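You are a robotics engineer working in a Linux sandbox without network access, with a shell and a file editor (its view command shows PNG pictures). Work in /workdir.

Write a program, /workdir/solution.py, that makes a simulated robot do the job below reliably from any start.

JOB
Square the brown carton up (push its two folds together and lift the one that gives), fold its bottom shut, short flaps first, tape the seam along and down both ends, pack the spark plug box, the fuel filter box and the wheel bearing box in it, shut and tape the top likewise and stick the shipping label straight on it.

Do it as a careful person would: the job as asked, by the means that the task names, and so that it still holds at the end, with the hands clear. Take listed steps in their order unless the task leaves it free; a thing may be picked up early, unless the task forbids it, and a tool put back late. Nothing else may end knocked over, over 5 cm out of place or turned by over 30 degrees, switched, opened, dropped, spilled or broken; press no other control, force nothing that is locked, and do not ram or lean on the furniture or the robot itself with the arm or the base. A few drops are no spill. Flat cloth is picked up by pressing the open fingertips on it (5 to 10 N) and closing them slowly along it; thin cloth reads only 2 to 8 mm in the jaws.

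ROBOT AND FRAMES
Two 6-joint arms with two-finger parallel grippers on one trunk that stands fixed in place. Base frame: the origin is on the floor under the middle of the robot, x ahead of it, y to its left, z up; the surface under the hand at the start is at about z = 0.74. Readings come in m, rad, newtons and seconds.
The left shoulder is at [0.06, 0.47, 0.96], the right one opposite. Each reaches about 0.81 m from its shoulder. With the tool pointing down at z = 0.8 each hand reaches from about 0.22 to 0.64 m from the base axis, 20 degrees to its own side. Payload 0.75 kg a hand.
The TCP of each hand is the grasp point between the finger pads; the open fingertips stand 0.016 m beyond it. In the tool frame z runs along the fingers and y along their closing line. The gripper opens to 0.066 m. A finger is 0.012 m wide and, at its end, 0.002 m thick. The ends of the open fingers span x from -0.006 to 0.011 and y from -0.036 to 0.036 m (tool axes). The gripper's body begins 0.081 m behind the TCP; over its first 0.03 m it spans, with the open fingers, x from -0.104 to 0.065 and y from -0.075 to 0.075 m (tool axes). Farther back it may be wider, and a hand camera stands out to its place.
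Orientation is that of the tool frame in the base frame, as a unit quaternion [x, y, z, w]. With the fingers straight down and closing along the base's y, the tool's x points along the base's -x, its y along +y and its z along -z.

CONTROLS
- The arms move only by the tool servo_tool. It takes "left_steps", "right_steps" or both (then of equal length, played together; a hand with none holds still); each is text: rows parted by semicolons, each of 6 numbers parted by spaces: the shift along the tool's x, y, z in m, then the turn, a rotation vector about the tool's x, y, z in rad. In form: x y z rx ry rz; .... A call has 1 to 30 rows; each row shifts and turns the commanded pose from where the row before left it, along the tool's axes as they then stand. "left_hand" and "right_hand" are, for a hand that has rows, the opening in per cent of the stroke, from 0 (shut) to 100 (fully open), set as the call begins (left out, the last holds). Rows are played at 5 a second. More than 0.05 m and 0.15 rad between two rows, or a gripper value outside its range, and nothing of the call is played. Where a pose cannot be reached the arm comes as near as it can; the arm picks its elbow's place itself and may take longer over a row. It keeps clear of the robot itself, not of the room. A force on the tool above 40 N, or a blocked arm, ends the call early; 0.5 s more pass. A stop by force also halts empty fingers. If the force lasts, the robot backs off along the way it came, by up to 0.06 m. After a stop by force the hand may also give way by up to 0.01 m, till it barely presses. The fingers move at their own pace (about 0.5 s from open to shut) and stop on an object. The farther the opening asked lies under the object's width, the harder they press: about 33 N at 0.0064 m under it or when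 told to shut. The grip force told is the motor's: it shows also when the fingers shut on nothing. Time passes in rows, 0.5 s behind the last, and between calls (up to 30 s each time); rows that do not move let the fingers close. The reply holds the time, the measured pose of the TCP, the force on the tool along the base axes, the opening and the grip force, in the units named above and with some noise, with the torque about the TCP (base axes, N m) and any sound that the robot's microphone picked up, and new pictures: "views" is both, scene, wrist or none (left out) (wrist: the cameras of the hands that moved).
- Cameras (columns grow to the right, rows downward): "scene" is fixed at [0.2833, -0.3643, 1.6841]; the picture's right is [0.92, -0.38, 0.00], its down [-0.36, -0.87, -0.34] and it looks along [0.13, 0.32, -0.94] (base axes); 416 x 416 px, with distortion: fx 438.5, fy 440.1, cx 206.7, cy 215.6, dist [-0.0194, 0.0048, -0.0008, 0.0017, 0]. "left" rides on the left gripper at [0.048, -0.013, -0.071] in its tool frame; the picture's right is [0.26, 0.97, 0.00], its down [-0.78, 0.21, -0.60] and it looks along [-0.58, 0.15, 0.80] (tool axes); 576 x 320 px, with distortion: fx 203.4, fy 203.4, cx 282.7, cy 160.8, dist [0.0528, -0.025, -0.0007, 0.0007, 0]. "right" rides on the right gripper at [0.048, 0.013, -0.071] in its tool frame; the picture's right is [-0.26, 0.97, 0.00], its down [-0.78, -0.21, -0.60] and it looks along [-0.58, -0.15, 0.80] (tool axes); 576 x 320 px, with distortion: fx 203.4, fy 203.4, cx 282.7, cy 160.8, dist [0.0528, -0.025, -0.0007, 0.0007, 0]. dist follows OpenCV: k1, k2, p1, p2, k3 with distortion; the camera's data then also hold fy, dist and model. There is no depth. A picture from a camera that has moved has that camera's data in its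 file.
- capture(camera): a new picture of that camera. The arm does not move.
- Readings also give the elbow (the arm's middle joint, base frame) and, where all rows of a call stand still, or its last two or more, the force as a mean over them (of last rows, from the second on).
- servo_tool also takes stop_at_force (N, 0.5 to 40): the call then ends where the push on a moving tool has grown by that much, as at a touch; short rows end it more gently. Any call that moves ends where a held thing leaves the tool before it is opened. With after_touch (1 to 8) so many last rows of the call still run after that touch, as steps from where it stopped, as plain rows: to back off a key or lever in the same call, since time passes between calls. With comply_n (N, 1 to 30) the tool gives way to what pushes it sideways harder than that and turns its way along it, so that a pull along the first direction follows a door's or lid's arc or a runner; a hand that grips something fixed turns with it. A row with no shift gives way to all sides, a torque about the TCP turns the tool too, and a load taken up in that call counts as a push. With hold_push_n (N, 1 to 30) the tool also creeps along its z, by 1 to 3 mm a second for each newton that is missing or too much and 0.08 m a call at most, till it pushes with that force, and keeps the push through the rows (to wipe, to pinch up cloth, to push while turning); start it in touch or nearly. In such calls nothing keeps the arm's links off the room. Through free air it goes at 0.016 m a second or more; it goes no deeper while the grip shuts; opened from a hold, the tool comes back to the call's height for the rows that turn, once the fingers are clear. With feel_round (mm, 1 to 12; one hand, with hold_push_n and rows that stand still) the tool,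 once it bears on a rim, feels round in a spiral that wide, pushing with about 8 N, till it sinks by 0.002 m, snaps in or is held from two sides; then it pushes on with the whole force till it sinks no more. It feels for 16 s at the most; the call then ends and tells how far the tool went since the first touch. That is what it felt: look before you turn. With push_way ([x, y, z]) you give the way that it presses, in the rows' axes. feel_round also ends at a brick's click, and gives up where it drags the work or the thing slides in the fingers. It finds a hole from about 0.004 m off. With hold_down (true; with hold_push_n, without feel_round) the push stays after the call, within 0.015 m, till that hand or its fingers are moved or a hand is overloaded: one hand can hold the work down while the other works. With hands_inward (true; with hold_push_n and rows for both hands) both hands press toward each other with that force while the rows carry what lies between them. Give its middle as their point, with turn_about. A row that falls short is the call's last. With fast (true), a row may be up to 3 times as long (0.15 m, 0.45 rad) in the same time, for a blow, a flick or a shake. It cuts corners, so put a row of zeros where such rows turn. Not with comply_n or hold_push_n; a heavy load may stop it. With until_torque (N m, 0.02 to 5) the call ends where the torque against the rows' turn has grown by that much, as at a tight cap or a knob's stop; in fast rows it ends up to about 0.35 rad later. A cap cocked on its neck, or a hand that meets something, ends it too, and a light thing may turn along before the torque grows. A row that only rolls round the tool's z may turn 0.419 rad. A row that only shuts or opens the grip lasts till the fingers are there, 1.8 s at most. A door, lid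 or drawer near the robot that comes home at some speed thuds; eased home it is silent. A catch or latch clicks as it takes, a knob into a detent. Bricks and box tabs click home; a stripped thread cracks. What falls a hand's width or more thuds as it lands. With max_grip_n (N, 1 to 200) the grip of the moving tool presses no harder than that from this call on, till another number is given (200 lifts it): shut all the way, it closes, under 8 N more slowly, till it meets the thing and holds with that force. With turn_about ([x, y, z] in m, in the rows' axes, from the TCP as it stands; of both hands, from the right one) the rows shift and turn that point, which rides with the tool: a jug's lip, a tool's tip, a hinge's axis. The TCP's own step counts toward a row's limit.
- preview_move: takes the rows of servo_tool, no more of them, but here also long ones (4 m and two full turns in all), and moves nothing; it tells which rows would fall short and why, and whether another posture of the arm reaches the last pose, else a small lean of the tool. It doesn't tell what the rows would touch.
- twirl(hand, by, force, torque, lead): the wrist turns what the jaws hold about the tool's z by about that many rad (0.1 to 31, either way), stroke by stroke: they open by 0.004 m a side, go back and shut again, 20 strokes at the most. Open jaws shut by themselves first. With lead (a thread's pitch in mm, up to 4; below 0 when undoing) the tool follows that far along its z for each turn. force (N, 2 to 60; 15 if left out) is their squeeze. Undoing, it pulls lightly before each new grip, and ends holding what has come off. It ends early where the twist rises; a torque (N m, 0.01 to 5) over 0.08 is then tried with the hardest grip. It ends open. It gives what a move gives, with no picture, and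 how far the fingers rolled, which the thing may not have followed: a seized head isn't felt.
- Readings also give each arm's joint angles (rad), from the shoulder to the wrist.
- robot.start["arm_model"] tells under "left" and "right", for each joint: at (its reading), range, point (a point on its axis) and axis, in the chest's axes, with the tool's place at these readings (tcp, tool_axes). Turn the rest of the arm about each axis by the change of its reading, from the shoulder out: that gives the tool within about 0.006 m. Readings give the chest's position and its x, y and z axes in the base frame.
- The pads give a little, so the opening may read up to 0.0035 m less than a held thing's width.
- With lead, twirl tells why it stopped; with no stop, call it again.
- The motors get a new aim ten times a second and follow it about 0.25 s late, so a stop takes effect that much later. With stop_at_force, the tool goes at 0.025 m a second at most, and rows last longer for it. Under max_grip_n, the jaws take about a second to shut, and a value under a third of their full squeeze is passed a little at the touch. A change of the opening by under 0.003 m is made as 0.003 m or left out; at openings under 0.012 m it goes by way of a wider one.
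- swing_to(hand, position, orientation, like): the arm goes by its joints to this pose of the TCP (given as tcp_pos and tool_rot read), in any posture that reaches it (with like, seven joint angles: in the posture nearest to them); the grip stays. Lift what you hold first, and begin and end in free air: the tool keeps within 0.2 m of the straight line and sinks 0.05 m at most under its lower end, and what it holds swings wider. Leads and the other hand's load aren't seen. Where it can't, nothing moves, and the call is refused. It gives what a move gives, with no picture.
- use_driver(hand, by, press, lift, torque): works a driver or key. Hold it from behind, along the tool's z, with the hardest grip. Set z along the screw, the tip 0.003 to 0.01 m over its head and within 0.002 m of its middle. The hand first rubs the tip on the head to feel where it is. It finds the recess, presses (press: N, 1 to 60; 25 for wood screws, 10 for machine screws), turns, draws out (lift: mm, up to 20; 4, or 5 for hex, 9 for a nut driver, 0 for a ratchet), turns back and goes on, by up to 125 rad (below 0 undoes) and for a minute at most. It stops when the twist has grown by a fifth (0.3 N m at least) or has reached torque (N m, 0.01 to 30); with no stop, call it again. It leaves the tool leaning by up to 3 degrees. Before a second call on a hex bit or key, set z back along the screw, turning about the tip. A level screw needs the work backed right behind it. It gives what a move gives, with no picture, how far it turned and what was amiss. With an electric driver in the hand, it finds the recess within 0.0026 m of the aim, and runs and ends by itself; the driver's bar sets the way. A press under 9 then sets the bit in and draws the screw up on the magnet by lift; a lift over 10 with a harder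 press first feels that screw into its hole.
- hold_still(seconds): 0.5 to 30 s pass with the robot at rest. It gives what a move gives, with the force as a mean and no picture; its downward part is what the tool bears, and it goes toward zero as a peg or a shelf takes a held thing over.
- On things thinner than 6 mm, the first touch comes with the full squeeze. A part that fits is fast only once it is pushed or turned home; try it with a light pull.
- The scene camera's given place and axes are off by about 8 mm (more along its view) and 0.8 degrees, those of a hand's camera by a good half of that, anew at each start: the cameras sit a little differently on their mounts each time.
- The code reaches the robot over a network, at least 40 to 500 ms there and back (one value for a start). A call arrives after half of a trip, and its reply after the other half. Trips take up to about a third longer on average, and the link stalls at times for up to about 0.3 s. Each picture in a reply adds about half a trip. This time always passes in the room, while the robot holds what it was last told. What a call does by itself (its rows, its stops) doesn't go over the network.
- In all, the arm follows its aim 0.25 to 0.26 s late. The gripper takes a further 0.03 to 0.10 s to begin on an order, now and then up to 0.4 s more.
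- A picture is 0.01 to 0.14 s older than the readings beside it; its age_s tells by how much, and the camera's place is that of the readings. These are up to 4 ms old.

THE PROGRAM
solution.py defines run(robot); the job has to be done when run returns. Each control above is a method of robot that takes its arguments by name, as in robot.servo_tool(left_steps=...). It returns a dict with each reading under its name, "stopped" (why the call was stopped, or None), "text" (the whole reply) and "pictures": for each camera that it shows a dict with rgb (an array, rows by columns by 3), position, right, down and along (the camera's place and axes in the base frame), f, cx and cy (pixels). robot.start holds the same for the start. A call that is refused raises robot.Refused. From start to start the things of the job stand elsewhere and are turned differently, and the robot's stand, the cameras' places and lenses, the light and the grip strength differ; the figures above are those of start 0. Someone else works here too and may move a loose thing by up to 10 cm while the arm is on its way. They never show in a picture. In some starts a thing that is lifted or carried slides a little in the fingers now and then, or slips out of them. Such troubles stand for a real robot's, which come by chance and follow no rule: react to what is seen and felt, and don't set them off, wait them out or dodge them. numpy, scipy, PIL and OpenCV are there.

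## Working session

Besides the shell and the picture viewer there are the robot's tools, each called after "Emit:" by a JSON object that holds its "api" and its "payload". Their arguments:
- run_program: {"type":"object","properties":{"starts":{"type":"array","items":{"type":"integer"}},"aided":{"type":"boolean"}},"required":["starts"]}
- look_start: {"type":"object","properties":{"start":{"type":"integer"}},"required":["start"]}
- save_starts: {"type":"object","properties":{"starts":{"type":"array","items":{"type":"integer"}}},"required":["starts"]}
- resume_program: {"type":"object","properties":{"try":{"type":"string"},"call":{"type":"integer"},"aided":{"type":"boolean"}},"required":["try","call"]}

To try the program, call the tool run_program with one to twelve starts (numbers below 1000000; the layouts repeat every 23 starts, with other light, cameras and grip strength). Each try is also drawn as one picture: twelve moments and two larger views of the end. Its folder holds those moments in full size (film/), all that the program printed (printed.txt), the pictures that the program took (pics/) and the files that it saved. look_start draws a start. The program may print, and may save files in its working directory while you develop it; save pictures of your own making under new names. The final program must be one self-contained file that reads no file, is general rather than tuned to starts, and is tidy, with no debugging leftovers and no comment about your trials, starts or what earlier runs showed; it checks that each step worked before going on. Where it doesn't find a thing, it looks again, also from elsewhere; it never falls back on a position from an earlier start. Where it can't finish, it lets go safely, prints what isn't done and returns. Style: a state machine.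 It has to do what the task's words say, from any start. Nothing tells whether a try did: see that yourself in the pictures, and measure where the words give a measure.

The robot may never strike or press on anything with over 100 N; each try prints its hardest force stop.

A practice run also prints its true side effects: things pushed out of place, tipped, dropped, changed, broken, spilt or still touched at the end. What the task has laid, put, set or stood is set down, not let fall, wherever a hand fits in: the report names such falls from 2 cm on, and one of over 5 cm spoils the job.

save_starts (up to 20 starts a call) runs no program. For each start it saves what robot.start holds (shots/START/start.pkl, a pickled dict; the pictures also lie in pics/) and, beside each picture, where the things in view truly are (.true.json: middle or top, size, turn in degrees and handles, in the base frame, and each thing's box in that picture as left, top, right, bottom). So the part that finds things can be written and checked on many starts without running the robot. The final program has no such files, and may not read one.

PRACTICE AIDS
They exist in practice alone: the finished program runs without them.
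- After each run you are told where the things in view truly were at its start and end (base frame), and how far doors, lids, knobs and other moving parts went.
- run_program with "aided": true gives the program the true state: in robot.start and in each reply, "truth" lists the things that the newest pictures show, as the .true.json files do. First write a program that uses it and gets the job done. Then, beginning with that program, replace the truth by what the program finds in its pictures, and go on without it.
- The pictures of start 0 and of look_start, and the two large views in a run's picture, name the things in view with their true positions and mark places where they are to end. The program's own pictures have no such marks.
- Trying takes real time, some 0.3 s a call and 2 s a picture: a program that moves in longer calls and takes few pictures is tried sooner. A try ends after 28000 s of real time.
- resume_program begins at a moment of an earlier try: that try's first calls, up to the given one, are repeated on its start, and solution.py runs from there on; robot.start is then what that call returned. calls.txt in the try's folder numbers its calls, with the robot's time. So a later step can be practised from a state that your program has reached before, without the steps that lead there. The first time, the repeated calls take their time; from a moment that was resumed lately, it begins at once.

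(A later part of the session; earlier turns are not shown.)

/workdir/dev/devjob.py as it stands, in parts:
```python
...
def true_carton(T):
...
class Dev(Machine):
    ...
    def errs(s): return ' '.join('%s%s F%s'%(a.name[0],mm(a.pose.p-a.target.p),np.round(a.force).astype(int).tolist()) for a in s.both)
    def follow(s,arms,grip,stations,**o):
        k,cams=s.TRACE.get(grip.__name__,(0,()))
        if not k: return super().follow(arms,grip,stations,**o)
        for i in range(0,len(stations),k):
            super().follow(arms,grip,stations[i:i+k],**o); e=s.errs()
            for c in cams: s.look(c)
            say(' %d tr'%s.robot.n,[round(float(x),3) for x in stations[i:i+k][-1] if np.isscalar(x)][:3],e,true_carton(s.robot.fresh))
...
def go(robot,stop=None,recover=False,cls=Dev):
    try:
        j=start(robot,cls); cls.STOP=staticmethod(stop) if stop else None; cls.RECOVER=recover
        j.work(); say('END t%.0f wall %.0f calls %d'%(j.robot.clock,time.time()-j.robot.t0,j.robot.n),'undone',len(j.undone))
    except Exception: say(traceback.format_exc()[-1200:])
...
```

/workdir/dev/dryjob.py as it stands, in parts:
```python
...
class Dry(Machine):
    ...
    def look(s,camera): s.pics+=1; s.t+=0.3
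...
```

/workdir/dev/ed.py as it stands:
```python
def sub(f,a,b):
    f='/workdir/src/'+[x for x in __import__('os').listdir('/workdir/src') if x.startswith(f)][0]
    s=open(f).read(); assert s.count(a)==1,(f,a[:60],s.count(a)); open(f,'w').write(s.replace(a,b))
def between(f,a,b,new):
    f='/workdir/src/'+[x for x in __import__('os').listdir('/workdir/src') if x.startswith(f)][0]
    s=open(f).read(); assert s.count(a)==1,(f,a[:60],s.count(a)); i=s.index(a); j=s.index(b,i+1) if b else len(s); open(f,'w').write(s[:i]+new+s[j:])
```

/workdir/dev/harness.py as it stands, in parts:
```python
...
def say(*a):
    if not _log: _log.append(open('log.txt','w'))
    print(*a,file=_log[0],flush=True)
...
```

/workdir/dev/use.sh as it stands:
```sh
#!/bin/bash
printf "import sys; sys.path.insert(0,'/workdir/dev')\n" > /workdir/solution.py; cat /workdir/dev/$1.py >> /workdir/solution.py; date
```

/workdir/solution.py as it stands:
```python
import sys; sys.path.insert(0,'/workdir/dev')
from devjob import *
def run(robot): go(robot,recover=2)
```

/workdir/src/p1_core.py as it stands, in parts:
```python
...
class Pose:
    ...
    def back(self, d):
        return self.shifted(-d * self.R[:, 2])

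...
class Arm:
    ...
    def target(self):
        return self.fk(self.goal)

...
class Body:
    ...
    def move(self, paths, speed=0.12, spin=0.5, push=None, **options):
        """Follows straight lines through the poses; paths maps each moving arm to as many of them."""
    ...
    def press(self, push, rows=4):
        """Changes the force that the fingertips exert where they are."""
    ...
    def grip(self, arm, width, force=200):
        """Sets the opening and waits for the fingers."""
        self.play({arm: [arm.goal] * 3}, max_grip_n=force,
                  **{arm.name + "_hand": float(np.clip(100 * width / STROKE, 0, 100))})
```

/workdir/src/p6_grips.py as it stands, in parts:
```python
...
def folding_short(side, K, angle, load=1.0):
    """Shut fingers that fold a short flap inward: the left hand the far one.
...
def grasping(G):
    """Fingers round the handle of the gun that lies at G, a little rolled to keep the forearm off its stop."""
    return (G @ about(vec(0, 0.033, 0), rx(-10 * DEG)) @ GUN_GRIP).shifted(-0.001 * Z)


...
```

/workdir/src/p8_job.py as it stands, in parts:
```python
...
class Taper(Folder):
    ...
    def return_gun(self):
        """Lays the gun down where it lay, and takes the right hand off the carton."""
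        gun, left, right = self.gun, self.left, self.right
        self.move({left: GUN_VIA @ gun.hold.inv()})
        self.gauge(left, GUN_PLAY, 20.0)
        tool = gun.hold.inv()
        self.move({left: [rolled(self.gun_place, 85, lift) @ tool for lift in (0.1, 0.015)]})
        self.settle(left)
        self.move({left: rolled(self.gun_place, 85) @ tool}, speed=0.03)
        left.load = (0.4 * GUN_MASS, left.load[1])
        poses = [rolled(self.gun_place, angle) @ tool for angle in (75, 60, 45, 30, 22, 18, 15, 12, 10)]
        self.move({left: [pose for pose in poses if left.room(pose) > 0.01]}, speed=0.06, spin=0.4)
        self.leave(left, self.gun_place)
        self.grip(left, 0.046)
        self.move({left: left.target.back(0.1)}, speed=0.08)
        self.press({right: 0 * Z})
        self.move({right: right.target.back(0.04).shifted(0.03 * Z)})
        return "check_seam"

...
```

```bash
cd /workdir/dev; python3 - <<'E'
from ed import *
sub('p8','''        self.move({left: left.target.back(0.1)}, speed=0.08)
        self.press({right: 0 * Z})''','''        self.move({left: grasping(self.gun_place).back(0.07)}, speed=0.06)
        self.press({right: 0 * Z})''')
E
cd ..; grep -l "held thing left" runs/*/log.txt | tail -20 | while read f; do echo "$f: $(grep -B30 -m1 'held thing left' $f | grep '==' | tail -1) $(grep -m1 'held thing left' $f | cut -c1-50)"; done; grep -h "gauge" runs/10[27]*/log.txt | awk '{print}' | python3 -c "
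import sys,re
for l in sys.stdin:
    m=re.findall(r'-?[\d.]+',l.split('TRUE')[0])
    v=list(map(float,m[1:7]))
    if max(map(abs,v[:3]))>7 or max(map(abs,v[3:]))>6: print(l.strip()[:120])
"; sed -n 60,147p src/p6_grips.py
```

```text
runs/043_start20/log.txt:    #131 stopped in row 2 (right hand): the held thi
runs/047_start20/log.txt:    #137 stopped in row 1 (right hand): the held thi
runs/049_start20/log.txt:    #137 stopped in row 1 (left hand): the held thin
runs/051_start20/log.txt:    #137 stopped in row 1 (left hand): the held thin
runs/107_start18/log.txt: == fetch_box top call 362 t567   #373 stopped in row 4 (right hand): the held thi
326 gauge [2, 8, -3] [-0.6, 0.9, 2.0] [] TRUE [3, 12, -3] [-0.7, 1.3, 3.7]
640 gauge [1, 2, 10] [-0.4, -3.0, 0.5] [] TRUE [0, 2, 0] [0.0, 0.4, 0.8]
240 gauge [0, -5, 8] [-0.5, -2.3, -1.8] [] TRUE [-2, -4, 11] [1.0, -1.9, -1.4]
223 gauge [0, 1, 8] [-0.2, -2.3, 0.2] [] TRUE [-2, 3, 3] [0.8, -0.7, 0.6]
559 gauge [2, -3, 10] [-0.0, -2.9, -1.0] [] TRUE [-1, -3, -3] [-0.5, 1.0, -1.0]
257 gauge [0, -2, 10] [-0.1, -3.0, -1.0] [] TRUE [1, -2, -3] [0.9, -0.5, -0.5]
173 gauge [1, 1, 9] [-0.0, -2.6, 0.1] [] TRUE [1, -1, 1] [1.0, -0.2, -0.1]
214 gauge [3, -3, 19] [-0.1, -5.6, -0.9] [] TRUE [2, -9, 0] [0.7, 0.3, -1.9]
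216 gauge [5, -2, 13] [-0.0, -3.9, -0.8] [] TRUE [2, 4, 11] [-1.2, -0.5, -0.2]
497 gauge [-2, 1, 8] [-0.2, -2.5, -0.3] [] TRUE [-3, 4, 10] [0.1, -2.1, 0.8]
563 gauge [2, -1, 13] [0.1, -4.0, -0.3] [] TRUE [2, -5, -1] [0.0, 0.0, -0.3]
    tilt = math.asin(min(sin(25), 0.2 / max(0.01, above[2]))) / DEG
    R = rz(skew(side, K)) @ aim(-(normal * cos(tilt) + above * sin(tilt)), -above)
    return tip_at(K.p + normal * (SIDE + 0.0015 + out + 0.002 * sin(tilt)), R), -force * normal


def splaying(side, K, angle, load=1.0):
    """Shut fingers that bend a long flap outward."""
    radius, tilt = 0.058, np.interp(angle, (30, 115), (33, 18 if side > 0 else 33))
    way, normal = vec(0, side * sin(angle), cos(angle)), vec(0, -side * cos(angle), sin(angle))
    gap = SHEET + (FLAP - radius) * max(0.0, math.tan((tilt + 16 - angle) * DEG))
    point = vec(0, side * SIDE, LONG_HINGE) + radius * way + gap * normal
    return K @ corner_at(point, slant(-90 * side + skew(side, K) / DEG, tilt), 0.01), -load * 0.25 / radius * K.R @ normal


def folding_short(side, K, angle, load=1.0):
    """Shut fingers that fold a short flap inward: the left hand the far one.

    The hands lean away from each other, and are turned so that the fingers' tapered sides do not shear the carton.
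    """
    radius, lean = np.interp(angle, (20, 60, 90, 146), (0.058, 0.041, 0.037, 0.04)), np.interp(angle, (0, 50, 110, 140), (0, 6, 6, 0))
    way, normal = vec(-side * sin(angle), 0, cos(angle)), vec(side * cos(angle), 0, sin(angle))
    gap = SHEET + (FLAP - radius) * math.tan(max(0, 18 - angle) * DEG) + 0.002 * abs(cos(angle))
    point = vec(side * END, 0, SHORT_HINGE) + radius * way + gap * normal
    R = ry(side * lean * DEG) @ slant(-90 * side - 7, np.interp(angle, (20, 120), (28, 11)))
    return K @ corner_at(point, R, 0.01), -load * 0.22 / radius * K.R @ normal


def folding_long(side, K, angle, load=1.0, out=0.0):
    """Shut fingers that fold a long flap inward. At first they slide toward its hinge, which holds the carton down."""
    radius = np.interp(angle, (-65, -18, 10), (0.064, 0.059, 0.056))
    way, normal = vec(0, -side * sin(angle), cos(angle)), vec(0, side * cos(angle), sin(angle))
    R = slant(-78 - K.yaw / DEG, 45) if side > 0 else slant(57, 50)
    gap = SHEET + (FLAP - radius) * math.tan(max(0, -18 - angle) * DEG)
    point = vec(0.03, side * (SIDE + out), LONG_HINGE) + radius * way + gap * normal
    steep = max(angle, 15)
    push = vec(0, side * cos(steep), sin(steep))
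    return K @ resting(point, R, push), -load * 0.25 / radius * K.R @ push


def straddling(K, y=0.0, lift=0.0):
    """The right hand's open fingers across the seam, one on each long flap; the one on the left flap may be lifted."""
    R = slant(57, 50)
    across = unit(np.cross(R[:, 1] * np.sign(R[0, 1]), Z))
    return K @ resting(vec(0.03, y, LID + lift / 2), turn(-across * lift / STROKE) @ R)


def holding_side(K):
    """The right hand's open fingers on the right long flap, clear of the tape."""
    return K @ resting(vec(-0.02, -0.06, LID), slant(72, 50))


GUN_MASS, GUN_CENTRE = 0.38, vec(-0.115, 0.05, 0)
GUN_GRIP = tip_at(vec(-0.19, 0.033, -0.014), DOWN @ rz(math.pi))       # the tool's pose in the gun's frame
ROLLER = 0.012


def about(point, R):
    return Pose(point - R @ point, R)


def grasping(G):
    """Fingers round the handle of the gun that lies at G, a little rolled to keep the forearm off its stop."""
    return (G @ about(vec(0, 0.033, 0), rx(-10 * DEG)) @ GUN_GRIP).shifted(-0.001 * Z)


def rolled(G, angle, lift=0.0):
    """The gun that lay at G, rolled up onto the rim of its roll, and turned there to spare the wrist."""
    rim, swing = vec(-0.106, 0.113, -0.027), max(0.0, 14 * DEG - G.yaw) * np.clip((angle - 30) / 55, 0, 1)
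    return (G @ about(rim, rz(swing) @ rx(-angle * DEG))).shifted(lift * Z)


def gun_over(K, x, z, lean):
    """The gun with its roller across the seam, and its handle leaning from the upright toward the far end."""
    return K @ Pose((x, 0, z), ry(lean * DEG) @ np.column_stack([-Z, -X, Y]))


def taping(hold, K, x, z, lean, forward=0.0, up=0.0):
    """The tool's pose that puts the roller there while it exerts these forces; the wrist's roll gives under them."""
    G, force = gun_over(K, x, z, lean), K.R @ vec(forward, 0, up)
    tool = G @ hold.inv()
    twist = (np.cross(G.p - tool.p, force) + np.cross(G @ GUN_CENTRE - tool.p, 9.81 * GUN_MASS * Z)) @ tool.R[:, 2]
    return tool @ Pose(R=rz(2.5 * DEG * twist)), force


def pinching(B, height, heading, lean, along):
    """Fingers round the top of a box whose middle is at B."""
    return B @ Pose(R=rz(heading * DEG)) @ corner_at(vec(along, 0, height / 2 - 0.011), slant(0, lean))
```

```bash
cd /workdir; cat dev/load.py; python3 -c "
import sys; sys.path.insert(0,'dev'); import load; print('ok')"
```

```text
import glob,pickle,json,time,os,sys
for _f in sorted(glob.glob('/workdir/src/p*.py')): exec(compile(open(_f).read(),_f,'exec'))
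np.set_printoptions(precision=4,suppress=True,linewidth=170)
def readlog(d):
    out=[]
    with open(d+'/log.pkl','rb') as f:
        while True:
            try: e=pickle.load(f); out.append({**(out[-1] if out else {}),**e})
            except EOFError: return out
class Fake:
    class Refused(Exception): pass
    def __init__(s,start): s.start=start
def logviews(d,body=None):
    L=readlog(d); body=body or Body(Fake(L[0])); V=[]
    for e in L:
        body.read(e)
        if 'arms' in e:
            for h,a in e['arms'].items(): body.arms[h].errors=a['errors']
            body.scene_errors=e['scene_errors']
        for c,p in e['pics'].items():
            v=View({**p,'rgb':cv2.imread(d+'/'+p['file'])[...,::-1].copy()},body.arms.get(c),body.casts[c]); v.file=p['file']; v.e=e
            v.pose=v.placed(body.scene_errors if v.arm is None else v.arm.errors); V.append(v)
    return body,V
ok
```

Emit:
{"api": "run_program", "payload": {"starts": [24,26,28,31,34,36,38,39], "aided": true}}

```text
start 24: the program ran to its end; ended at 259 s after 158 calls; force stops 0; side effects: none; picture: runs/108_start24/film.png
truly, at the start (base frame, m): spark plug box middle [0.283, -0.351, 0.759], turned -91.0 degrees; brown carton inside top [0.346, 0.068, 0.818], turned -93.0 degrees; fuel filter box middle [0.357, -0.376, 0.763], turned -91.0 degrees; wheel bearing box middle [0.363, -0.267, 0.758], turned -91.0 degrees; shipping label middle [0.488, -0.343, 0.821], turned -91.0 degrees; brown carton front bottom flap middle [0.302, 0.07, 0.742], turned to 0.0 degrees (shut 90.0, open 0.0); brown carton left wall middle [0.392, 0.1, 0.748], turned to 2.0 degrees (shut 90.0, open 0.0); brown carton left bottom flap middle [0.307, 0.105, 0.748], turned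 to 0.0 degrees (shut 90.0, open 0.0); brown carton back wall middle [0.382, -0.084, 0.751], turned to 178.0 degrees (shut 90.0, open 0.0); brown carton back bottom flap middle [0.293, -0.08, 0.751], turned to 0.0 degrees (shut 90.0, open 0.0); brown carton front top flap middle [0.479, 0.06, 0.742], turned to 0.0 degrees (shut 90.0, open 0.0); brown carton left top flap middle [0.477, 0.096, 0.748], turned to 0.0 degrees (shut 90.0, open 0.0); brown carton right wall middle [0.38, -0.12, 0.744], turned to 2.0 degrees (shut 90.0, open 0.0); brown carton right bottom flap middle [0.295, -0.115, 0.744], turned to -0.0 degrees (shut 90.0, open 0.0); brown carton back top flap middle [0.471, -0.089, 0.751], turned to 0.0 degrees (shut 90.0, open 0.0); label feeder middle [0.514, -0.343, 0.783], turned -91.0 degrees
truly, at the end (base frame, m): brown carton middle [0.32, 0.098, 0.866], turned -139.0 degrees; spark plug box middle [0.283, -0.351, 0.759], turned -91.0 degrees; brown carton inside top [0.37, 0.041, 0.911], turned -139.0 degrees; fuel filter box middle [0.357, -0.376, 0.763], turned -91.0 degrees; wheel bearing box middle [0.363, -0.267, 0.758], turned -91.0 degrees; shipping label middle [0.488, -0.343, 0.821], turned -91.0 degrees; brown carton left bottom flap middle [0.428, 0.094, 0.94], turned to 44.6 degrees (shut 90.0, open 0.0); brown carton back bottom flap middle [0.42, -0.036, 0.953], turned to -21.5 degrees (shut 90.0, open 0.0); brown carton left wall middle [0.45, 0.11, 0.866], turned to 85.2 degrees (shut 90.0, open 0.0); brown carton front bottom flap middle [0.31, 0.109, 0.952], turned to -22.2 degrees (shut 90.0, open 0.0); brown carton back wall middle [0.411, -0.025, 0.866], turned to 94.8 degrees (shut 90.0, open 0.0); brown carton right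 bottom flap middle [0.307, -0.018, 0.934], turned to 56.3 degrees (shut 90.0, open 0.0); red tape gun middle [0.449, 0.31, 0.775], turned 5.0 degrees; brown carton left top flap middle [0.45, 0.11, 0.782], turned to 0.0 degrees (shut 90.0, open 0.0); brown carton right wall middle [0.281, -0.037, 0.866], turned to 85.2 degrees (shut 90.0, open 0.0); tape gun board middle [0.45, 0.31, 0.743], turned -85.0 degrees
truly, parts that move: brown carton front bottom flap turns from 90 (shut) to 0 (open) degrees: 0 at the start, -44.5 to 0.3 on the way, -22.2 at the end; brown carton left wall turns from 90 (shut) to 0 (open) degrees: 2 at the start, 2 to 135 on the way, 85.2 at the end; brown carton left bottom flap turns from 90 (shut) to 0 (open) degrees: 0 at the start, 0 to 83.4 on the way, 44.6 at the end; brown carton back wall turns from 90 (shut) to 0 (open) degrees: 178 at the start, 45 to 178 on the way, 94.8 at the end; brown carton back bottom flap turns from 90 (shut) to 0 (open) degrees: 0 at the start, -42.9 to 0 on the way, -21.5 at the end; brown carton front top flap turns from 90 (shut) to 0 (open) degrees: 0 at the start, -0.3 to 1.7 on the way, 1.2 at the end; brown carton left top flap turns from 90 (shut) to 0 (open) degrees: 0 at the start, 0 to 0 on the way, 0 at the end; brown carton right wall turns from 90 (shut) to 0 (open) degrees: 2 at the start, 2 to 135 on the way, 85.2 at the end
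In fold_short: a flap does not give.
In place: no free way was found for an arm.
In place: no free way was found for an arm.
Not done: shut and tape its bottom; pack the spark plug box; pack the fuel filter box; pack the wheel bearing box; shut and tape its top; stick the label straight on it.

start 26: the program ran to its end; ended at 990 s after 679 calls; force stops 0; side effects: none; picture: runs/108_start26/film.png
truly, at the start (base frame, m): spark plug box middle [0.29, -0.354, 0.759], turned -95.0 degrees; brown carton inside top [0.338, 0.072, 0.818], turned -78.0 degrees; fuel filter box middle [0.363, -0.385, 0.763], turned -95.0 degrees; wheel bearing box middle [0.377, -0.276, 0.758], turned -95.0 degrees; shipping label middle [0.495, -0.361, 0.821], turned -95.0 degrees; label feeder middle [0.521, -0.363, 0.783], turned -95.0 degrees; spares board middle [0.417, -0.334, 0.743], turned -95.0 degrees; brown carton front bottom flap middle [0.295, 0.063, 0.742], turned to 0.0 degrees (shut 90.0, open 0.0); brown carton left bottom flap middle [0.291, 0.098, 0.748], turned to 0.0 degrees (shut 90.0, open 0.0); brown carton back bottom flap middle [0.326, -0.084, 0.751], turned to 0.0 degrees (shut 90.0, open 0.0); brown carton left wall middle [0.375, 0.116, 0.748], turned to 2.0 degrees (shut 90.0, open 0.0); brown carton back wall middle [0.413, -0.065, 0.751], turned to 178.0 degrees (shut 90.0, open 0.0); brown carton right bottom flap middle [0.337, -0.117, 0.744], turned to -0.0 degrees (shut 90.0, open 0.0); brown carton right wall middle [0.42, -0.1, 0.744], turned to 2.0 degrees (shut 90.0, open 0.0); brown carton left top flap middle [0.458, 0.133, 0.748], turned to 0.0 degrees (shut 90.0, open 0.0); brown carton front top flap middle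 [0.469, 0.1, 0.742], turned to 0.0 degrees (shut 90.0, open 0.0)
truly, at the end (base frame, m): brown carton middle [0.371, 0.125, 0.792], turned 42.0 degrees; shipping label middle [0.445, 0.04, 0.845], turned -48.0 degrees; spares board middle [0.418, -0.334, 0.743], turned -95.0 degrees; label feeder middle [0.522, -0.363, 0.783], turned -95.0 degrees; red tape gun middle [0.482, 0.311, 0.775], turned 3.0 degrees; tape gun board middle [0.486, 0.306, 0.743], turned -89.0 degrees
truly, parts that move: brown carton front bottom flap turns from 90 (shut) to 0 (open) degrees: 0 at the start, -42.7 to 90.3 on the way, 90.1 at the end; brown carton left bottom flap turns from 90 (shut) to 0 (open) degrees: 0 at the start, 0 to 153.2 on the way, 89.9 at the end; brown carton back bottom flap turns from 90 (shut) to 0 (open) degrees: 0 at the start, -43.1 to 90.3 on the way, 90.1 at the end; brown carton left wall turns from 90 (shut) to 0 (open) degrees: 2 at the start, 2 to 135 on the way, 89.8 at the end; brown carton back wall turns from 90 (shut) to 0 (open) degrees: 178 at the start, 45 to 178 on the way, 90.2 at the end; brown carton right bottom flap turns from 90 (shut) to 0 (open) degrees: -0 at the start, -0.1 to 151.9 on the way, 89.8 at the end; brown carton right wall turns from 90 (shut) to 0 (open) degrees: 2 at the start, 2 to 135 on the way, 89.8 at the end; brown carton left top flap turns from 90 (shut) to 0 (open) degrees: 0 at the start, 0 to 153.1 on the way, 90 at the end
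In square: the carton did not open between the hands.
The job is done.

start 28: the program ran to its end; ended at 926 s after 649 calls; force stops 0; side effects: none; picture: runs/108_start28/film.png
truly, at the start (base frame, m): spark plug box middle [0.339, -0.328, 0.759], turned -88.0 degrees; brown carton inside top [0.379, 0.082, 0.818], turned -88.0 degrees; fuel filter box middle [0.415, -0.351, 0.763], turned -88.0 degrees; wheel bearing box middle [0.416, -0.241, 0.758], turned -88.0 degrees; shipping label middle [0.544, -0.312, 0.821], turned -88.0 degrees; brown carton back bottom flap middle [0.34, -0.069, 0.751], turned to 0.0 degrees (shut 90.0, open 0.0); brown carton front bottom flap middle [0.335, 0.081, 0.742], turned to 0.0 degrees (shut 90.0, open 0.0); brown carton left bottom flap middle [0.337, 0.116, 0.748], turned to 0.0 degrees (shut 90.0, open 0.0); brown carton back wall middle [0.429, -0.066, 0.751], turned to 178.0 degrees (shut 90.0, open 0.0); brown carton left wall middle [0.422, 0.119, 0.748], turned to 2.0 degrees (shut 90.0, open 0.0); brown carton right bottom flap middle [0.345, -0.104, 0.744], turned to -0.0 degrees (shut 90.0, open 0.0); brown carton right wall middle [0.43, -0.101, 0.744], turned to 2.0 degrees (shut 90.0, open 0.0); brown carton back top flap middle [0.517, -0.063, 0.751], turned to 0.0 degrees (shut 90.0, open 0.0); brown carton front top flap middle [0.512, 0.087, 0.742], turned to 0.0 degrees (shut 90.0, open 0.0); brown carton left top flap middle [0.507, 0.122, 0.748], turned to 0.0 degrees (shut 90.0, open 0.0); spares board middle [0.463, -0.294, 0.743], turned -88.0 degrees
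truly, at the end (base frame, m): brown carton middle [0.369, 0.116, 0.792], turned 43.0 degrees; shipping label middle [0.446, 0.038, 0.845], turned -47.0 degrees; spares board middle [0.463, -0.294, 0.743], turned -88.0 degrees
truly, parts that move: brown carton back bottom flap turns from 90 (shut) to 0 (open) degrees: 0 at the start, -39.8 to 90.3 on the way, 90 at the end; brown carton front bottom flap turns from 90 (shut) to 0 (open) degrees: 0 at the start, -44.3 to 90.3 on the way, 90.1 at the end; brown carton left bottom flap turns from 90 (shut) to 0 (open) degrees: 0 at the start, 0 to 153.4 on the way, 89.9 at the end; brown carton back wall turns from 90 (shut) to 0 (open) degrees: 178 at the start, 45 to 178 on the way, 92.2 at the end; brown carton left wall turns from 90 (shut) to 0 (open) degrees: 2 at the start, 2 to 135 on the way, 87.8 at the end; brown carton right bottom flap turns from 90 (shut) to 0 (open) degrees: -0 at the start, -0.1 to 152.9 on the way, 89.8 at the end; brown carton right wall turns from 90 (shut) to 0 (open) degrees: 2 at the start, 2 to 135 on the way, 87.8 at the end; brown carton back top flap turns from 90 (shut) to 0 (open) degrees: 0 at the start, -113.1 to 90.3 on the way, 90.3 at the end
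In square: the carton did not open between the hands.
The job is done.

start 31: the program ran to its end; ended at 1134 s after 649 calls; force stops 0; side effects: none; picture: runs/108_start31/film.png
truly, at the start (base frame, m): spark plug box middle [0.349, -0.247, 0.759], turned -176.0 degrees; brown carton inside top [0.407, 0.082, 0.818], turned -98.0 degrees; fuel filter box middle [0.329, -0.324, 0.763], turned -176.0 degrees; wheel bearing box middle [0.439, -0.322, 0.758], turned -176.0 degrees; shipping label middle [0.372, -0.451, 0.821], turned -176.0 degrees; brown carton front bottom flap middle [0.363, 0.088, 0.742], turned to 0.0 degrees (shut 90.0, open 0.0); brown carton left bottom flap middle [0.371, 0.122, 0.748], turned to 0.0 degrees (shut 90.0, open 0.0); brown carton back bottom flap middle [0.343, -0.061, 0.751], turned to 0.0 degrees (shut 90.0, open 0.0); brown carton left wall middle [0.455, 0.111, 0.748], turned to 2.0 degrees (shut 90.0, open 0.0); brown carton back wall middle [0.431, -0.072, 0.751], turned to 178.0 degrees (shut 90.0, open 0.0); brown carton right bottom flap middle [0.342, -0.096, 0.744], turned to -0.0 degrees (shut 90.0, open 0.0); spares board middle [0.387, -0.37, 0.743], turned -176.0 degrees; brown carton left top flap middle [0.54, 0.1, 0.748], turned to 0.0 degrees (shut 90.0, open 0.0); brown carton front top flap middle [0.539, 0.064, 0.742], turned to 0.0 degrees (shut 90.0, open 0.0); label feeder middle [0.374, -0.477, 0.783], turned -176.0 degrees; brown carton back top flap middle [0.519, -0.084, 0.751], turned to 0.0 degrees (shut 90.0, open 0.0)
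truly, at the end (base frame, m): brown carton middle [0.369, 0.119, 0.792], turned 43.0 degrees; shipping label middle [0.447, 0.036, 0.845], turned -46.0 degrees; label feeder middle [0.374, -0.477, 0.783], turned -176.0 degrees; spares board middle [0.387, -0.37, 0.743], turned -176.0 degrees; red tape gun middle [0.456, 0.326, 0.775], turned -6.0 degrees; tape gun board middle [0.464, 0.328, 0.743], turned -94.0 degrees
truly, parts that move: brown carton front bottom flap turns from 90 (shut) to 0 (open) degrees: 0 at the start, -44.4 to 90.3 on the way, 90.1 at the end; brown carton left bottom flap turns from 90 (shut) to 0 (open) degrees: 0 at the start, 0 to 153.2 on the way, 89.8 at the end; brown carton back bottom flap turns from 90 (shut) to 0 (open) degrees: 0 at the start, -43.7 to 90.3 on the way, 90.1 at the end; brown carton left wall turns from 90 (shut) to 0 (open) degrees: 2 at the start, 2 to 135 on the way, 88 at the end; brown carton back wall turns from 90 (shut) to 0 (open) degrees: 178 at the start, 45 to 178 on the way, 92 at the end; brown carton right bottom flap turns from 90 (shut) to 0 (open) degrees: -0 at the start, -0 to 152.4 on the way, 89.8 at the end; brown carton left top flap turns from 90 (shut) to 0 (open) degrees: 0 at the start, 0 to 152.6 on the way, 90 at the end; brown carton front top flap turns from 90 (shut) to 0 (open) degrees: 0 at the start, -114.2 to 90.3 on the way, 90.3 at the end
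The job is done.

start 34: the program ran to its end; ended at 1200 s after 661 calls; force stops 0; side effects: none; picture: runs/108_start34/film.png
truly, at the start (base frame, m): spark plug box middle [0.305, -0.307, 0.759], turned -86.0 degrees; brown carton inside top [0.359, 0.112, 0.818], turned -83.0 degrees; fuel filter box middle [0.382, -0.326, 0.763], turned -86.0 degrees; wheel bearing box middle [0.379, -0.216, 0.758], turned -86.0 degrees; shipping label middle [0.509, -0.282, 0.821], turned -86.0 degrees; label feeder middle [0.535, -0.28, 0.783], turned -86.0 degrees; brown carton left bottom flap middle [0.315, 0.142, 0.748], turned to 0.0 degrees (shut 90.0, open 0.0); brown carton front bottom flap middle [0.316, 0.106, 0.742], turned to 0.0 degrees (shut 90.0, open 0.0); spares board middle [0.428, -0.268, 0.743], turned -86.0 degrees; brown carton left wall middle [0.399, 0.152, 0.748], turned to 2.0 degrees (shut 90.0, open 0.0); brown carton back bottom flap middle [0.334, -0.043, 0.751], turned to 0.0 degrees (shut 90.0, open 0.0); brown carton left top flap middle [0.484, 0.162, 0.748], turned to 0.0 degrees (shut 90.0, open 0.0); brown carton front top flap middle [0.492, 0.128, 0.742], turned to 0.0 degrees (shut 90.0, open 0.0); brown carton back wall middle [0.422, -0.032, 0.751], turned to 178.0 degrees (shut 90.0, open 0.0); brown carton right wall middle [0.426, -0.067, 0.744], turned to 2.0 degrees (shut 90.0, open 0.0); brown carton right bottom flap middle [0.342, -0.077, 0.744], turned to -0.0 degrees (shut 90.0, open 0.0)
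truly, at the end (base frame, m): brown carton middle [0.377, 0.124, 0.792], turned 42.0 degrees; shipping label middle [0.509, -0.282, 0.821], turned -86.0 degrees; brown carton left top flap middle [0.375, 0.019, 0.839], turned to 90.1 degrees (shut 90.0, open 0.0); brown carton right top flap middle [0.484, 0.117, 0.839], turned to 90.1 degrees (shut 90.0, open 0.0); red tape gun middle [0.468, 0.355, 0.775], turned -9.0 degrees; brown carton left wall middle [0.347, -0.008, 0.792], turned to 89.3 degrees (shut 90.0, open 0.0); brown carton right wall middle [0.512, 0.143, 0.792], turned to 89.3 degrees (shut 90.0, open 0.0); brown carton back top flap middle [0.456, 0.04, 0.843], turned to 90.3 degrees (shut 90.0, open 0.0); brown carton front top flap middle [0.403, 0.096, 0.843], turned to 90.3 degrees (shut 90.0, open 0.0); tape gun board middle [0.477, 0.359, 0.743], turned -94.0 degrees; brown carton back wall middle [0.482, 0.012, 0.792], turned to 90.7 degrees (shut 90.0, open 0.0); spares board middle [0.428, -0.268, 0.743], turned -86.0 degrees; label feeder middle [0.535, -0.28, 0.783], turned -86.0 degrees; carton leaflet middle [0.74, -0.049, 0.873], turned -88.0 degrees
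truly, parts that move: brown carton left bottom flap turns from 90 (shut) to 0 (open) degrees: 0 at the start, 0 to 154.3 on the way, 89.8 at the end; brown carton front bottom flap turns from 90 (shut) to 0 (open) degrees: 0 at the start, -42.7 to 90.3 on the way, 90.1 at the end; brown carton left wall turns from 90 (shut) to 0 (open) degrees: 2 at the start, 2 to 135 on the way, 89.3 at the end; brown carton back bottom flap turns from 90 (shut) to 0 (open) degrees: 0 at the start, -42.6 to 90.3 on the way, 90.1 at the end; brown carton left top flap turns from 90 (shut) to 0 (open) degrees: 0 at the start, 0 to 152.9 on the way, 90.1 at the end; brown carton front top flap turns from 90 (shut) to 0 (open) degrees: 0 at the start, -113.5 to 90.3 on the way, 90.3 at the end; brown carton back wall turns from 90 (shut) to 0 (open) degrees: 178 at the start, 45 to 178 on the way, 90.7 at the end; brown carton right wall turns from 90 (shut) to 0 (open) degrees: 2 at the start, 2 to 135 on the way, 89.3 at the end
In check_seam: the tape does not cover the seam and both ends.
In tape: the roller has left its way.
In check_seam: the tape does not cover the seam and both ends.
Not done: shut and tape its top; stick the label straight on it.

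start 36: the program ran to its end; ended at 1068 s after 722 calls; force stops 0; side effects: none; picture: runs/108_start36/film.png
truly, at the start (base frame, m): spark plug box middle [0.35, -0.306, 0.759], turned -92.0 degrees; brown carton inside top [0.389, 0.097, 0.818], turned -94.0 degrees; fuel filter box middle [0.424, -0.334, 0.763], turned -92.0 degrees; wheel bearing box middle [0.434, -0.224, 0.758], turned -92.0 degrees; shipping label middle [0.555, -0.304, 0.821], turned -92.0 degrees; brown carton back bottom flap middle [0.333, -0.049, 0.751], turned to 0.0 degrees (shut 90.0, open 0.0); label feeder middle [0.581, -0.306, 0.783], turned -92.0 degrees; brown carton front bottom flap middle [0.344, 0.1, 0.742], turned to 0.0 degrees (shut 90.0, open 0.0); brown carton left bottom flap middle [0.351, 0.135, 0.748], turned to 0.0 degrees (shut 90.0, open 0.0); spares board middle [0.476, -0.281, 0.743], turned -92.0 degrees; brown carton right bottom flap middle [0.334, -0.085, 0.744], turned to -0.0 degrees (shut 90.0, open 0.0); brown carton back wall middle [0.421, -0.056, 0.751], turned to 178.0 degrees (shut 90.0, open 0.0); brown carton left wall middle [0.436, 0.128, 0.748], turned to 2.0 degrees (shut 90.0, open 0.0); brown carton right wall middle [0.419, -0.092, 0.744], turned to 2.0 degrees (shut 90.0, open 0.0); brown carton back top flap middle [0.51, -0.063, 0.751], turned to 0.0 degrees (shut 90.0, open 0.0); brown carton front top flap middle [0.522, 0.086, 0.742], turned to 0.0 degrees (shut 90.0, open 0.0)
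truly, at the end (base frame, m): brown carton middle [0.365, 0.121, 0.792], turned 42.0 degrees; shipping label middle [0.443, 0.042, 0.845], turned -46.0 degrees; spares board middle [0.476, -0.281, 0.743], turned -92.0 degrees
truly, parts that move: brown carton back bottom flap turns from 90 (shut) to 0 (open) degrees: 0 at the start, -42.7 to 90.3 on the way, 90 at the end; brown carton front bottom flap turns from 90 (shut) to 0 (open) degrees: 0 at the start, -43.7 to 90.3 on the way, 90.1 at the end; brown carton left bottom flap turns from 90 (shut) to 0 (open) degrees: 0 at the start, 0 to 154.9 on the way, 89.9 at the end; brown carton right bottom flap turns from 90 (shut) to 0 (open) degrees: -0 at the start, -0 to 154.5 on the way, 89.8 at the end; brown carton back wall turns from 90 (shut) to 0 (open) degrees: 178 at the start, 45 to 178 on the way, 92.2 at the end; brown carton left wall turns from 90 (shut) to 0 (open) degrees: 2 at the start, 2 to 135 on the way, 87.8 at the end; brown carton right wall turns from 90 (shut) to 0 (open) degrees: 2 at the start, 2 to 135 on the way, 87.8 at the end; brown carton back top flap turns from 90 (shut) to 0 (open) degrees: 0 at the start, -114.9 to 90.3 on the way, 90.3 at the end
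In fold_short: a flap does not give.
In pack: the move was stopped: stopped in row 6 (right hand): the held thing left the tool; the commanded pose is now the measured one.
The job is done.

start 38: the program ran to its end; ended at 962 s after 615 calls; force stops 0; side effects: none; picture: runs/108_start38/film.png
truly, at the start (base frame, m): spark plug box middle [0.362, -0.313, 0.759], turned -86.0 degrees; brown carton inside top [0.437, 0.076, 0.819], turned -89.0 degrees; fuel filter box middle [0.438, -0.334, 0.763], turned -86.0 degrees; wheel bearing box middle [0.436, -0.224, 0.758], turned -86.0 degrees; shipping label middle [0.566, -0.291, 0.821], turned -86.0 degrees; brown carton front bottom flap middle [0.393, 0.075, 0.742], turned to 0.0 degrees (shut 90.0, open 0.0); brown carton left bottom flap middle [0.396, 0.11, 0.749], turned to 0.0 degrees (shut 90.0, open 0.0); brown carton back bottom flap middle [0.396, -0.075, 0.752], turned to 0.0 degrees (shut 90.0, open 0.0); spares board middle [0.484, -0.276, 0.743], turned -86.0 degrees; brown carton left wall middle [0.481, 0.112, 0.749], turned to 2.0 degrees (shut 90.0, open 0.0); brown carton back wall middle [0.485, -0.073, 0.752], turned to 178.0 degrees (shut 90.0, open 0.0); label feeder middle [0.592, -0.289, 0.783], turned -86.0 degrees; brown carton left top flap middle [0.566, 0.114, 0.749], turned to 0.0 degrees (shut 90.0, open 0.0); brown carton front top flap middle [0.571, 0.079, 0.742], turned to 0.0 degrees (shut 90.0, open 0.0); brown carton back top flap middle [0.574, -0.071, 0.752], turned to 0.0 degrees (shut 90.0, open 0.0)
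truly, at the end (base frame, m): brown carton middle [0.367, 0.121, 0.792], turned 43.0 degrees; shipping label middle [0.445, 0.039, 0.845], turned -47.0 degrees; red tape gun middle [0.52, 0.332, 0.775], turned 11.0 degrees; spares board middle [0.485, -0.275, 0.743], turned -86.0 degrees
truly, parts that move: brown carton front bottom flap turns from 90 (shut) to 0 (open) degrees: 0 at the start, -43.1 to 90.3 on the way, 90.1 at the end; brown carton left bottom flap turns from 90 (shut) to 0 (open) degrees: 0 at the start, 0 to 153.9 on the way, 89.9 at the end; brown carton back bottom flap turns from 90 (shut) to 0 (open) degrees: 0 at the start, -42.2 to 90.3 on the way, 90 at the end; brown carton left wall turns from 90 (shut) to 0 (open) degrees: 2 at the start, 2 to 135 on the way, 88.2 at the end; brown carton back wall turns from 90 (shut) to 0 (open) degrees: 178 at the start, 45 to 178 on the way, 91.8 at the end; brown carton left top flap turns from 90 (shut) to 0 (open) degrees: 0 at the start, 0 to 152.8 on the way, 90 at the end; brown carton front top flap turns from 90 (shut) to 0 (open) degrees: 0 at the start, -115.8 to 90.3 on the way, 90.3 at the end; brown carton back top flap turns from 90 (shut) to 0 (open) degrees: 0 at the start, -114 to 90.3 on the way, 90.3 at the end
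The job is done.

start 39: the program ran to its end; ended at 1009 s after 670 calls; force stops 0; side effects: none; picture: runs/108_start39/film.png
truly, at the start (base frame, m): spark plug box middle [0.36, -0.302, 0.759], turned -90.0 degrees; brown carton inside top [0.443, 0.101, 0.818], turned -92.0 degrees; fuel filter box middle [0.436, -0.327, 0.763], turned -90.0 degrees; wheel bearing box middle [0.44, -0.217, 0.758], turned -90.0 degrees; shipping label middle [0.565, -0.292, 0.821], turned -90.0 degrees; brown carton front bottom flap middle [0.399, 0.103, 0.742], turned to 0.0 degrees (shut 90.0, open 0.0); brown carton left bottom flap middle [0.404, 0.138, 0.748], turned to 0.0 degrees (shut 90.0, open 0.0); brown carton back bottom flap middle [0.394, -0.047, 0.751], turned to 0.0 degrees (shut 90.0, open 0.0); spares board middle [0.485, -0.272, 0.743], turned -90.0 degrees; brown carton left wall middle [0.489, 0.135, 0.748], turned to 2.0 degrees (shut 90.0, open 0.0); brown carton back wall middle [0.483, -0.05, 0.751], turned to 178.0 degrees (shut 90.0, open 0.0); label feeder middle [0.591, -0.292, 0.783], turned -90.0 degrees; brown carton left top flap middle [0.574, 0.132, 0.748], turned to 0.0 degrees (shut 90.0, open 0.0); brown carton front top flap middle [0.577, 0.096, 0.742], turned to 0.0 degrees (shut 90.0, open 0.0)
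truly, at the end (base frame, m): brown carton middle [0.365, 0.12, 0.792], turned 43.0 degrees; shipping label middle [0.444, 0.037, 0.845], turned -47.0 degrees; red tape gun middle [0.475, 0.334, 0.775], turned -2.0 degrees; tape gun board middle [0.482, 0.328, 0.743], turned -94.0 degrees
truly, parts that move: brown carton front bottom flap turns from 90 (shut) to 0 (open) degrees: 0 at the start, -45.2 to 90.3 on the way, 90.1 at the end; brown carton left bottom flap turns from 90 (shut) to 0 (open) degrees: 0 at the start, 0 to 153.4 on the way, 89.8 at the end; brown carton back bottom flap turns from 90 (shut) to 0 (open) degrees: 0 at the start, -40.7 to 90.3 on the way, 90 at the end; brown carton left wall turns from 90 (shut) to 0 (open) degrees: 2 at the start, 2 to 135 on the way, 87.8 at the end; brown carton back wall turns from 90 (shut) to 0 (open) degrees: 178 at the start, 45 to 178 on the way, 92.2 at the end; brown carton left top flap turns from 90 (shut) to 0 (open) degrees: 0 at the start, 0 to 152.8 on the way, 90 at the end; brown carton front top flap turns from 90 (shut) to 0 (open) degrees: 0 at the start, -116.1 to 90.3 on the way, 90.3 at the end; brown carton right bottom flap turns from 90 (shut) to 0 (open) degrees: -0 at the start, -0 to 152.6 on the way, 89.7 at the end
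The job is done.
```

```bash
cd /workdir; for r in runs/10[278]_start*; do echo "$(basename $r | cut -c5-) $(awk '/== fold_short bottom/{c++} c==1' $r/log.txt | awk '/== fold_long|== find/{exit} {print}' | grep -E "fit carton|exp|^TRUE" | sed -E 's/.*fit carton ok v. [0-9.\/]+ d[0-9.,]+ \[([0-9, -]+)\] h([0-9.]+) \[(-?[0-9]+),.*TRUE \[([0-9, -]+)\] (h[0-9.]+ s[-0-9.]+).*/{\1 h\2 s\3 T \4 \5}/; s/.*exp a flap does not give:/ EXP/; s/F\[[^]]*\]//g; s/Bb.*//' | tr -d ',' | tr '\n' ' ' | cut -c1-200)"; done
```

```text
start12 {373 33 865 h36.7 s-5 T 374 34 866 h36.1 s3.5}  EXP l[-4 -3 3]  r[3 2 5]   EXP l[-4 -2 6]  r[4 1 5]  {370 32 865 h38.6 s-1 T 373 33 866 h37.7 s-1.2} 
start14 {373 32 865 h35.4 s-3 T 378 32 866 h34.6 s2.2}  EXP l[-4 -4 3]  r[3 0 4]  {369 31 865 h37.1 s0 T 376 32 866 h35.9 s-1.4} 
start16 {375 32 865 h36.0 s-6 T 373 30 866 h35.5 s4.6}  EXP l[-2 -3 2]  r[3 2 6]  {374 33 865 h37.5 s-3 T 371 32 866 h36.5 s2.4} 
start17 {373 35 865 h37.0 s-4 T 376 34 866 h36.6 s3.2}  EXP l[-5 -5 4]  r[4 1 6]  {371 32 865 h39.5 s-1 T 375 33 866 h37.9 s-1.3} 
start19 {374 34 865 h35.2 s-4 T 373 33 866 h34.6 s2.4}  EXP l[-4 -5 2]  r[2 2 4]  {371 33 865 h36.4 s-2 T 371 32 866 h35.5 s-0.7} 
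start2 {375 33 865 h35.0 s-2 T 376 36 866 h34.8 s1.2} {373 33 865 h36.9 s1 T 373 36 866 h36.3 s-1.9} 
start20 {373 29 865 h37.2 s-4 T 374 28 866 h36.5 s2.6}  EXP l[-4 -4 3]  r[3 1 7]  {370 29 865 h40.1 s-1 T 371 29 866 h38.8 s-0.9} 
start7 {375 35 865 h34.3 s-2 T 373 30 866 h33.3 s1.1}  EXP l[-3 -4 3]  r[3 1 6]  {372 34 865 h35.3 s-1 T 371 30 866 h33.9 s-1.2} 
start0 {377 31 865 h37.3 s-5 T 377 31 866 h36.3 s3.0}  EXP l[-2 -3 5]  r[3 0 5]  {374 30 865 h39.3 s-1 T 376 32 866 h37.9 s-1.6} 
start10  111 exp a hand is held up by s: l[0 -1 -6]  r[0 1 -1]  {375 30 865 h36.9 s-5 T 375 25 866 h35.7 s4.0} {372 29 865 h38.5 s-1 T 373 24 866 h36.5 s-2.0} 
start14 {375 32 865 h35.9 s-4 T 379 32 866 h34.8 s2.1}  EXP l[-4 -3 4]  r[3 1 5]  {370 31 865 h36.7 s-1 T 376 32 866 h35.3 s-0.4} 
start18 {373 38 865 h36.2 s-3 T 370 39 866 h35.4 s2.1}  EXP l[-3 -4 3]  r[2 1 5]   EXP l[-3 -4 13]  r[3 0 13]  TROUBLE fold_short bottom call 125 a flap does not give ['p7_carton.py" line 283 in fold_short' '
start19 {374 33 865 h37.2 s-5 T 373 32 866 h36.5 s3.4}  EXP l[-5 -5 3]  r[3 2 7]  {371 32 865 h39.0 s-2 T 372 32 866 h37.9 s-1.2} 
start4 {379 28 865 h36.7 s-5 T 374 30 866 h36.5 s3.4}  EXP l[-1 -2 6]  r[3 1 7]  {376 29 865 h36.6 s-3 T 372 32 866 h36.5 s2.0} 
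start6 {374 33 865 h36.8 s-3 T 368 38 866 h36.5 s2.9}  EXP l[-5 -3 2]  r[3 0 3]  {371 33 865 h38.8 s-1 T 366 38 866 h38.1 s-0.6} 
start9 {371 33 865 h34.4 s-4 T 377 31 866 h33.7 s3.1}  EXP l[-4 -3 3]  r[4 2 6]  {369 33 865 h36.9 s0 T 376 32 866 h35.9 s-1.2} 
start24 {374 31 865 h37.2 s-5 T 374 36 866 h36.8 s3.4}  EXP l[-4 -5 3]  r[2 2 4]   EXP l[-3 -4 12]  r[3 1 13]  TROUBLE fold_short bottom call 127 a flap does not give ['p7_carton.py" line 283 in fold_short' '
start26 {373 31 865 h35.9 s-5 T 374 34 866 h35.5 s3.6} {370 30 865 h37.6 s-1 T 371 33 866 h36.8 s-1.6} 
start28 {374 34 865 h36.1 s-3 T 376 30 866 h35.9 s2.1} {371 34 865 h37.8 s-1 T 374 30 866 h36.6 s-0.5} 
start31 {373 34 865 h35.5 s-4 T 375 31 866 h34.8 s2.3}  EXP l[-5 -5 2]  r[3 0 5]  {369 31 865 h37.4 s-1 T 372 30 866 h35.9 s-1.4} 
start34 {375 34 865 h35.4 s-4 T 382 36 866 h35.5 s3.3}  EXP l[-4 -4 3]  r[5 2 9]  {375 36 865 h36.6 s-3 T 380 39 866 h35.7 s1.8} 
start36 {373 34 865 h35.4 s-1 T 371 32 866 h34.8 s0.7}  EXP l[-5 -4 2]  r[2 1 6]   EXP l[-3 -2 12]  r[4 0 14]  TROUBLE fold_short bottom call 130 a flap does not give ['p7_carton.py" line 283 in fold_short' '
start38 {373 33 865 h34.7 s-1 T 370 33 866 h34.3 s0.7}  EXP l[-5 -4 4]  r[3 1 6]  {370 34 865 h35.7 s-1 T 369 34 866 h35.2 s-0.3} 
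start39 {377 31 865 h37.5 s-3 T 374 32 866 h37.2 s2.2}  EXP l[-5 -4 3]  r[3 2 6]  {375 31 865 h39.4 s0 T 372 32 866 h38.5 s-0.7} 
```

```bash
cd /workdir; ls runs/108_start24/ck_*fold_short* runs/108_start36/ck_*fold_short* runs/107_start18/ck_*fold_short*; grep -A12 "TROUBLE fold_short" runs/108_start24/log.txt | cut -c1-150 | grep -v "^ *$" | head -12; cd dev; python3 - <<'E'
from ed import *
sub('p6','def folding_short(side, K, angle, load=1.0):','def folding_short(side, K, angle, load=1.0, aside=0.0):')
sub('p6','point = vec(side * END, 0, SHORT_HINGE) + radius * way + gap * normal','point = vec(side * END, side * aside, SHORT_HINGE) + radius * way + gap * normal')
E
cat > f12.py <<'E'
from devjob import *
import load
class T(Dev):
    def bend(s,grip,stations,speed=0.04,within=0.011):
        def go1(st):
            s.follow(s.both,grip,[(s.carton.pose,*np.atleast_1d(st))],speed=speed); e=s.errs(); s.look('scene'); say(st,e,true_carton(s.robot.fresh))
        if grip.__name__!='folding_short' or np.ndim(stations[0]): return super().bend(grip,stations,speed,within)
        for st in stations: go1(st)
        if stations[-1]==105:
            for a in (0.004,0.008,0.012,0):
                go1((105,1,a))
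def run(robot): go(robot,stop=lambda s:s.state=='fold_long',cls=T)
E
cd ..; dev/use.sh f12
```

```text
runs/107_start18/ck_113_fold_short.pkl
runs/107_start18/ck_139_fold_short.pkl
runs/107_start18/ck_472_fold_short.pkl
runs/108_start24/ck_116_fold_short.pkl
runs/108_start36/ck_116_fold_short.pkl
runs/108_start36/ck_144_fold_short.pkl
runs/108_start36/ck_492_fold_short.pkl
TROUBLE fold_short bottom call 127 a flap does not give ['p7_carton.py", line 283, in fold_short', 'p7_carton.py", line 252, in bend', 'p1_core.py", l
TRUE [375, 35, 866] h38.1 s-3.2 Bb-22 Fb-22 Lb83 Rb84
== find_carton bottom call 136 t221
== place bottom call 141 t231
TROUBLE place bottom call 141 no free way was found for an arm ['p7_carton.py", line 201, in place', 'p7_carton.py", line 174, in carry', 'p5_cell.py"
TRUE [366, 36, 866] h41.0 s4.5 Bb-22 Fb-22 Lb45 Rb56
== find_carton bottom call 150 t246
== place bottom call 155 t255
TROUBLE place bottom call 155 no free way was found for an arm ['p7_carton.py", line 201, in place', 'p7_carton.py", line 174, in carry', 'p5_cell.py"
TRUE [366, 36, 866] h41.0 s4.5 Bb-22 Fb-22 Lb45 Rb56
END t255 wall 273 calls 158 undone 6
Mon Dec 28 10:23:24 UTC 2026
```

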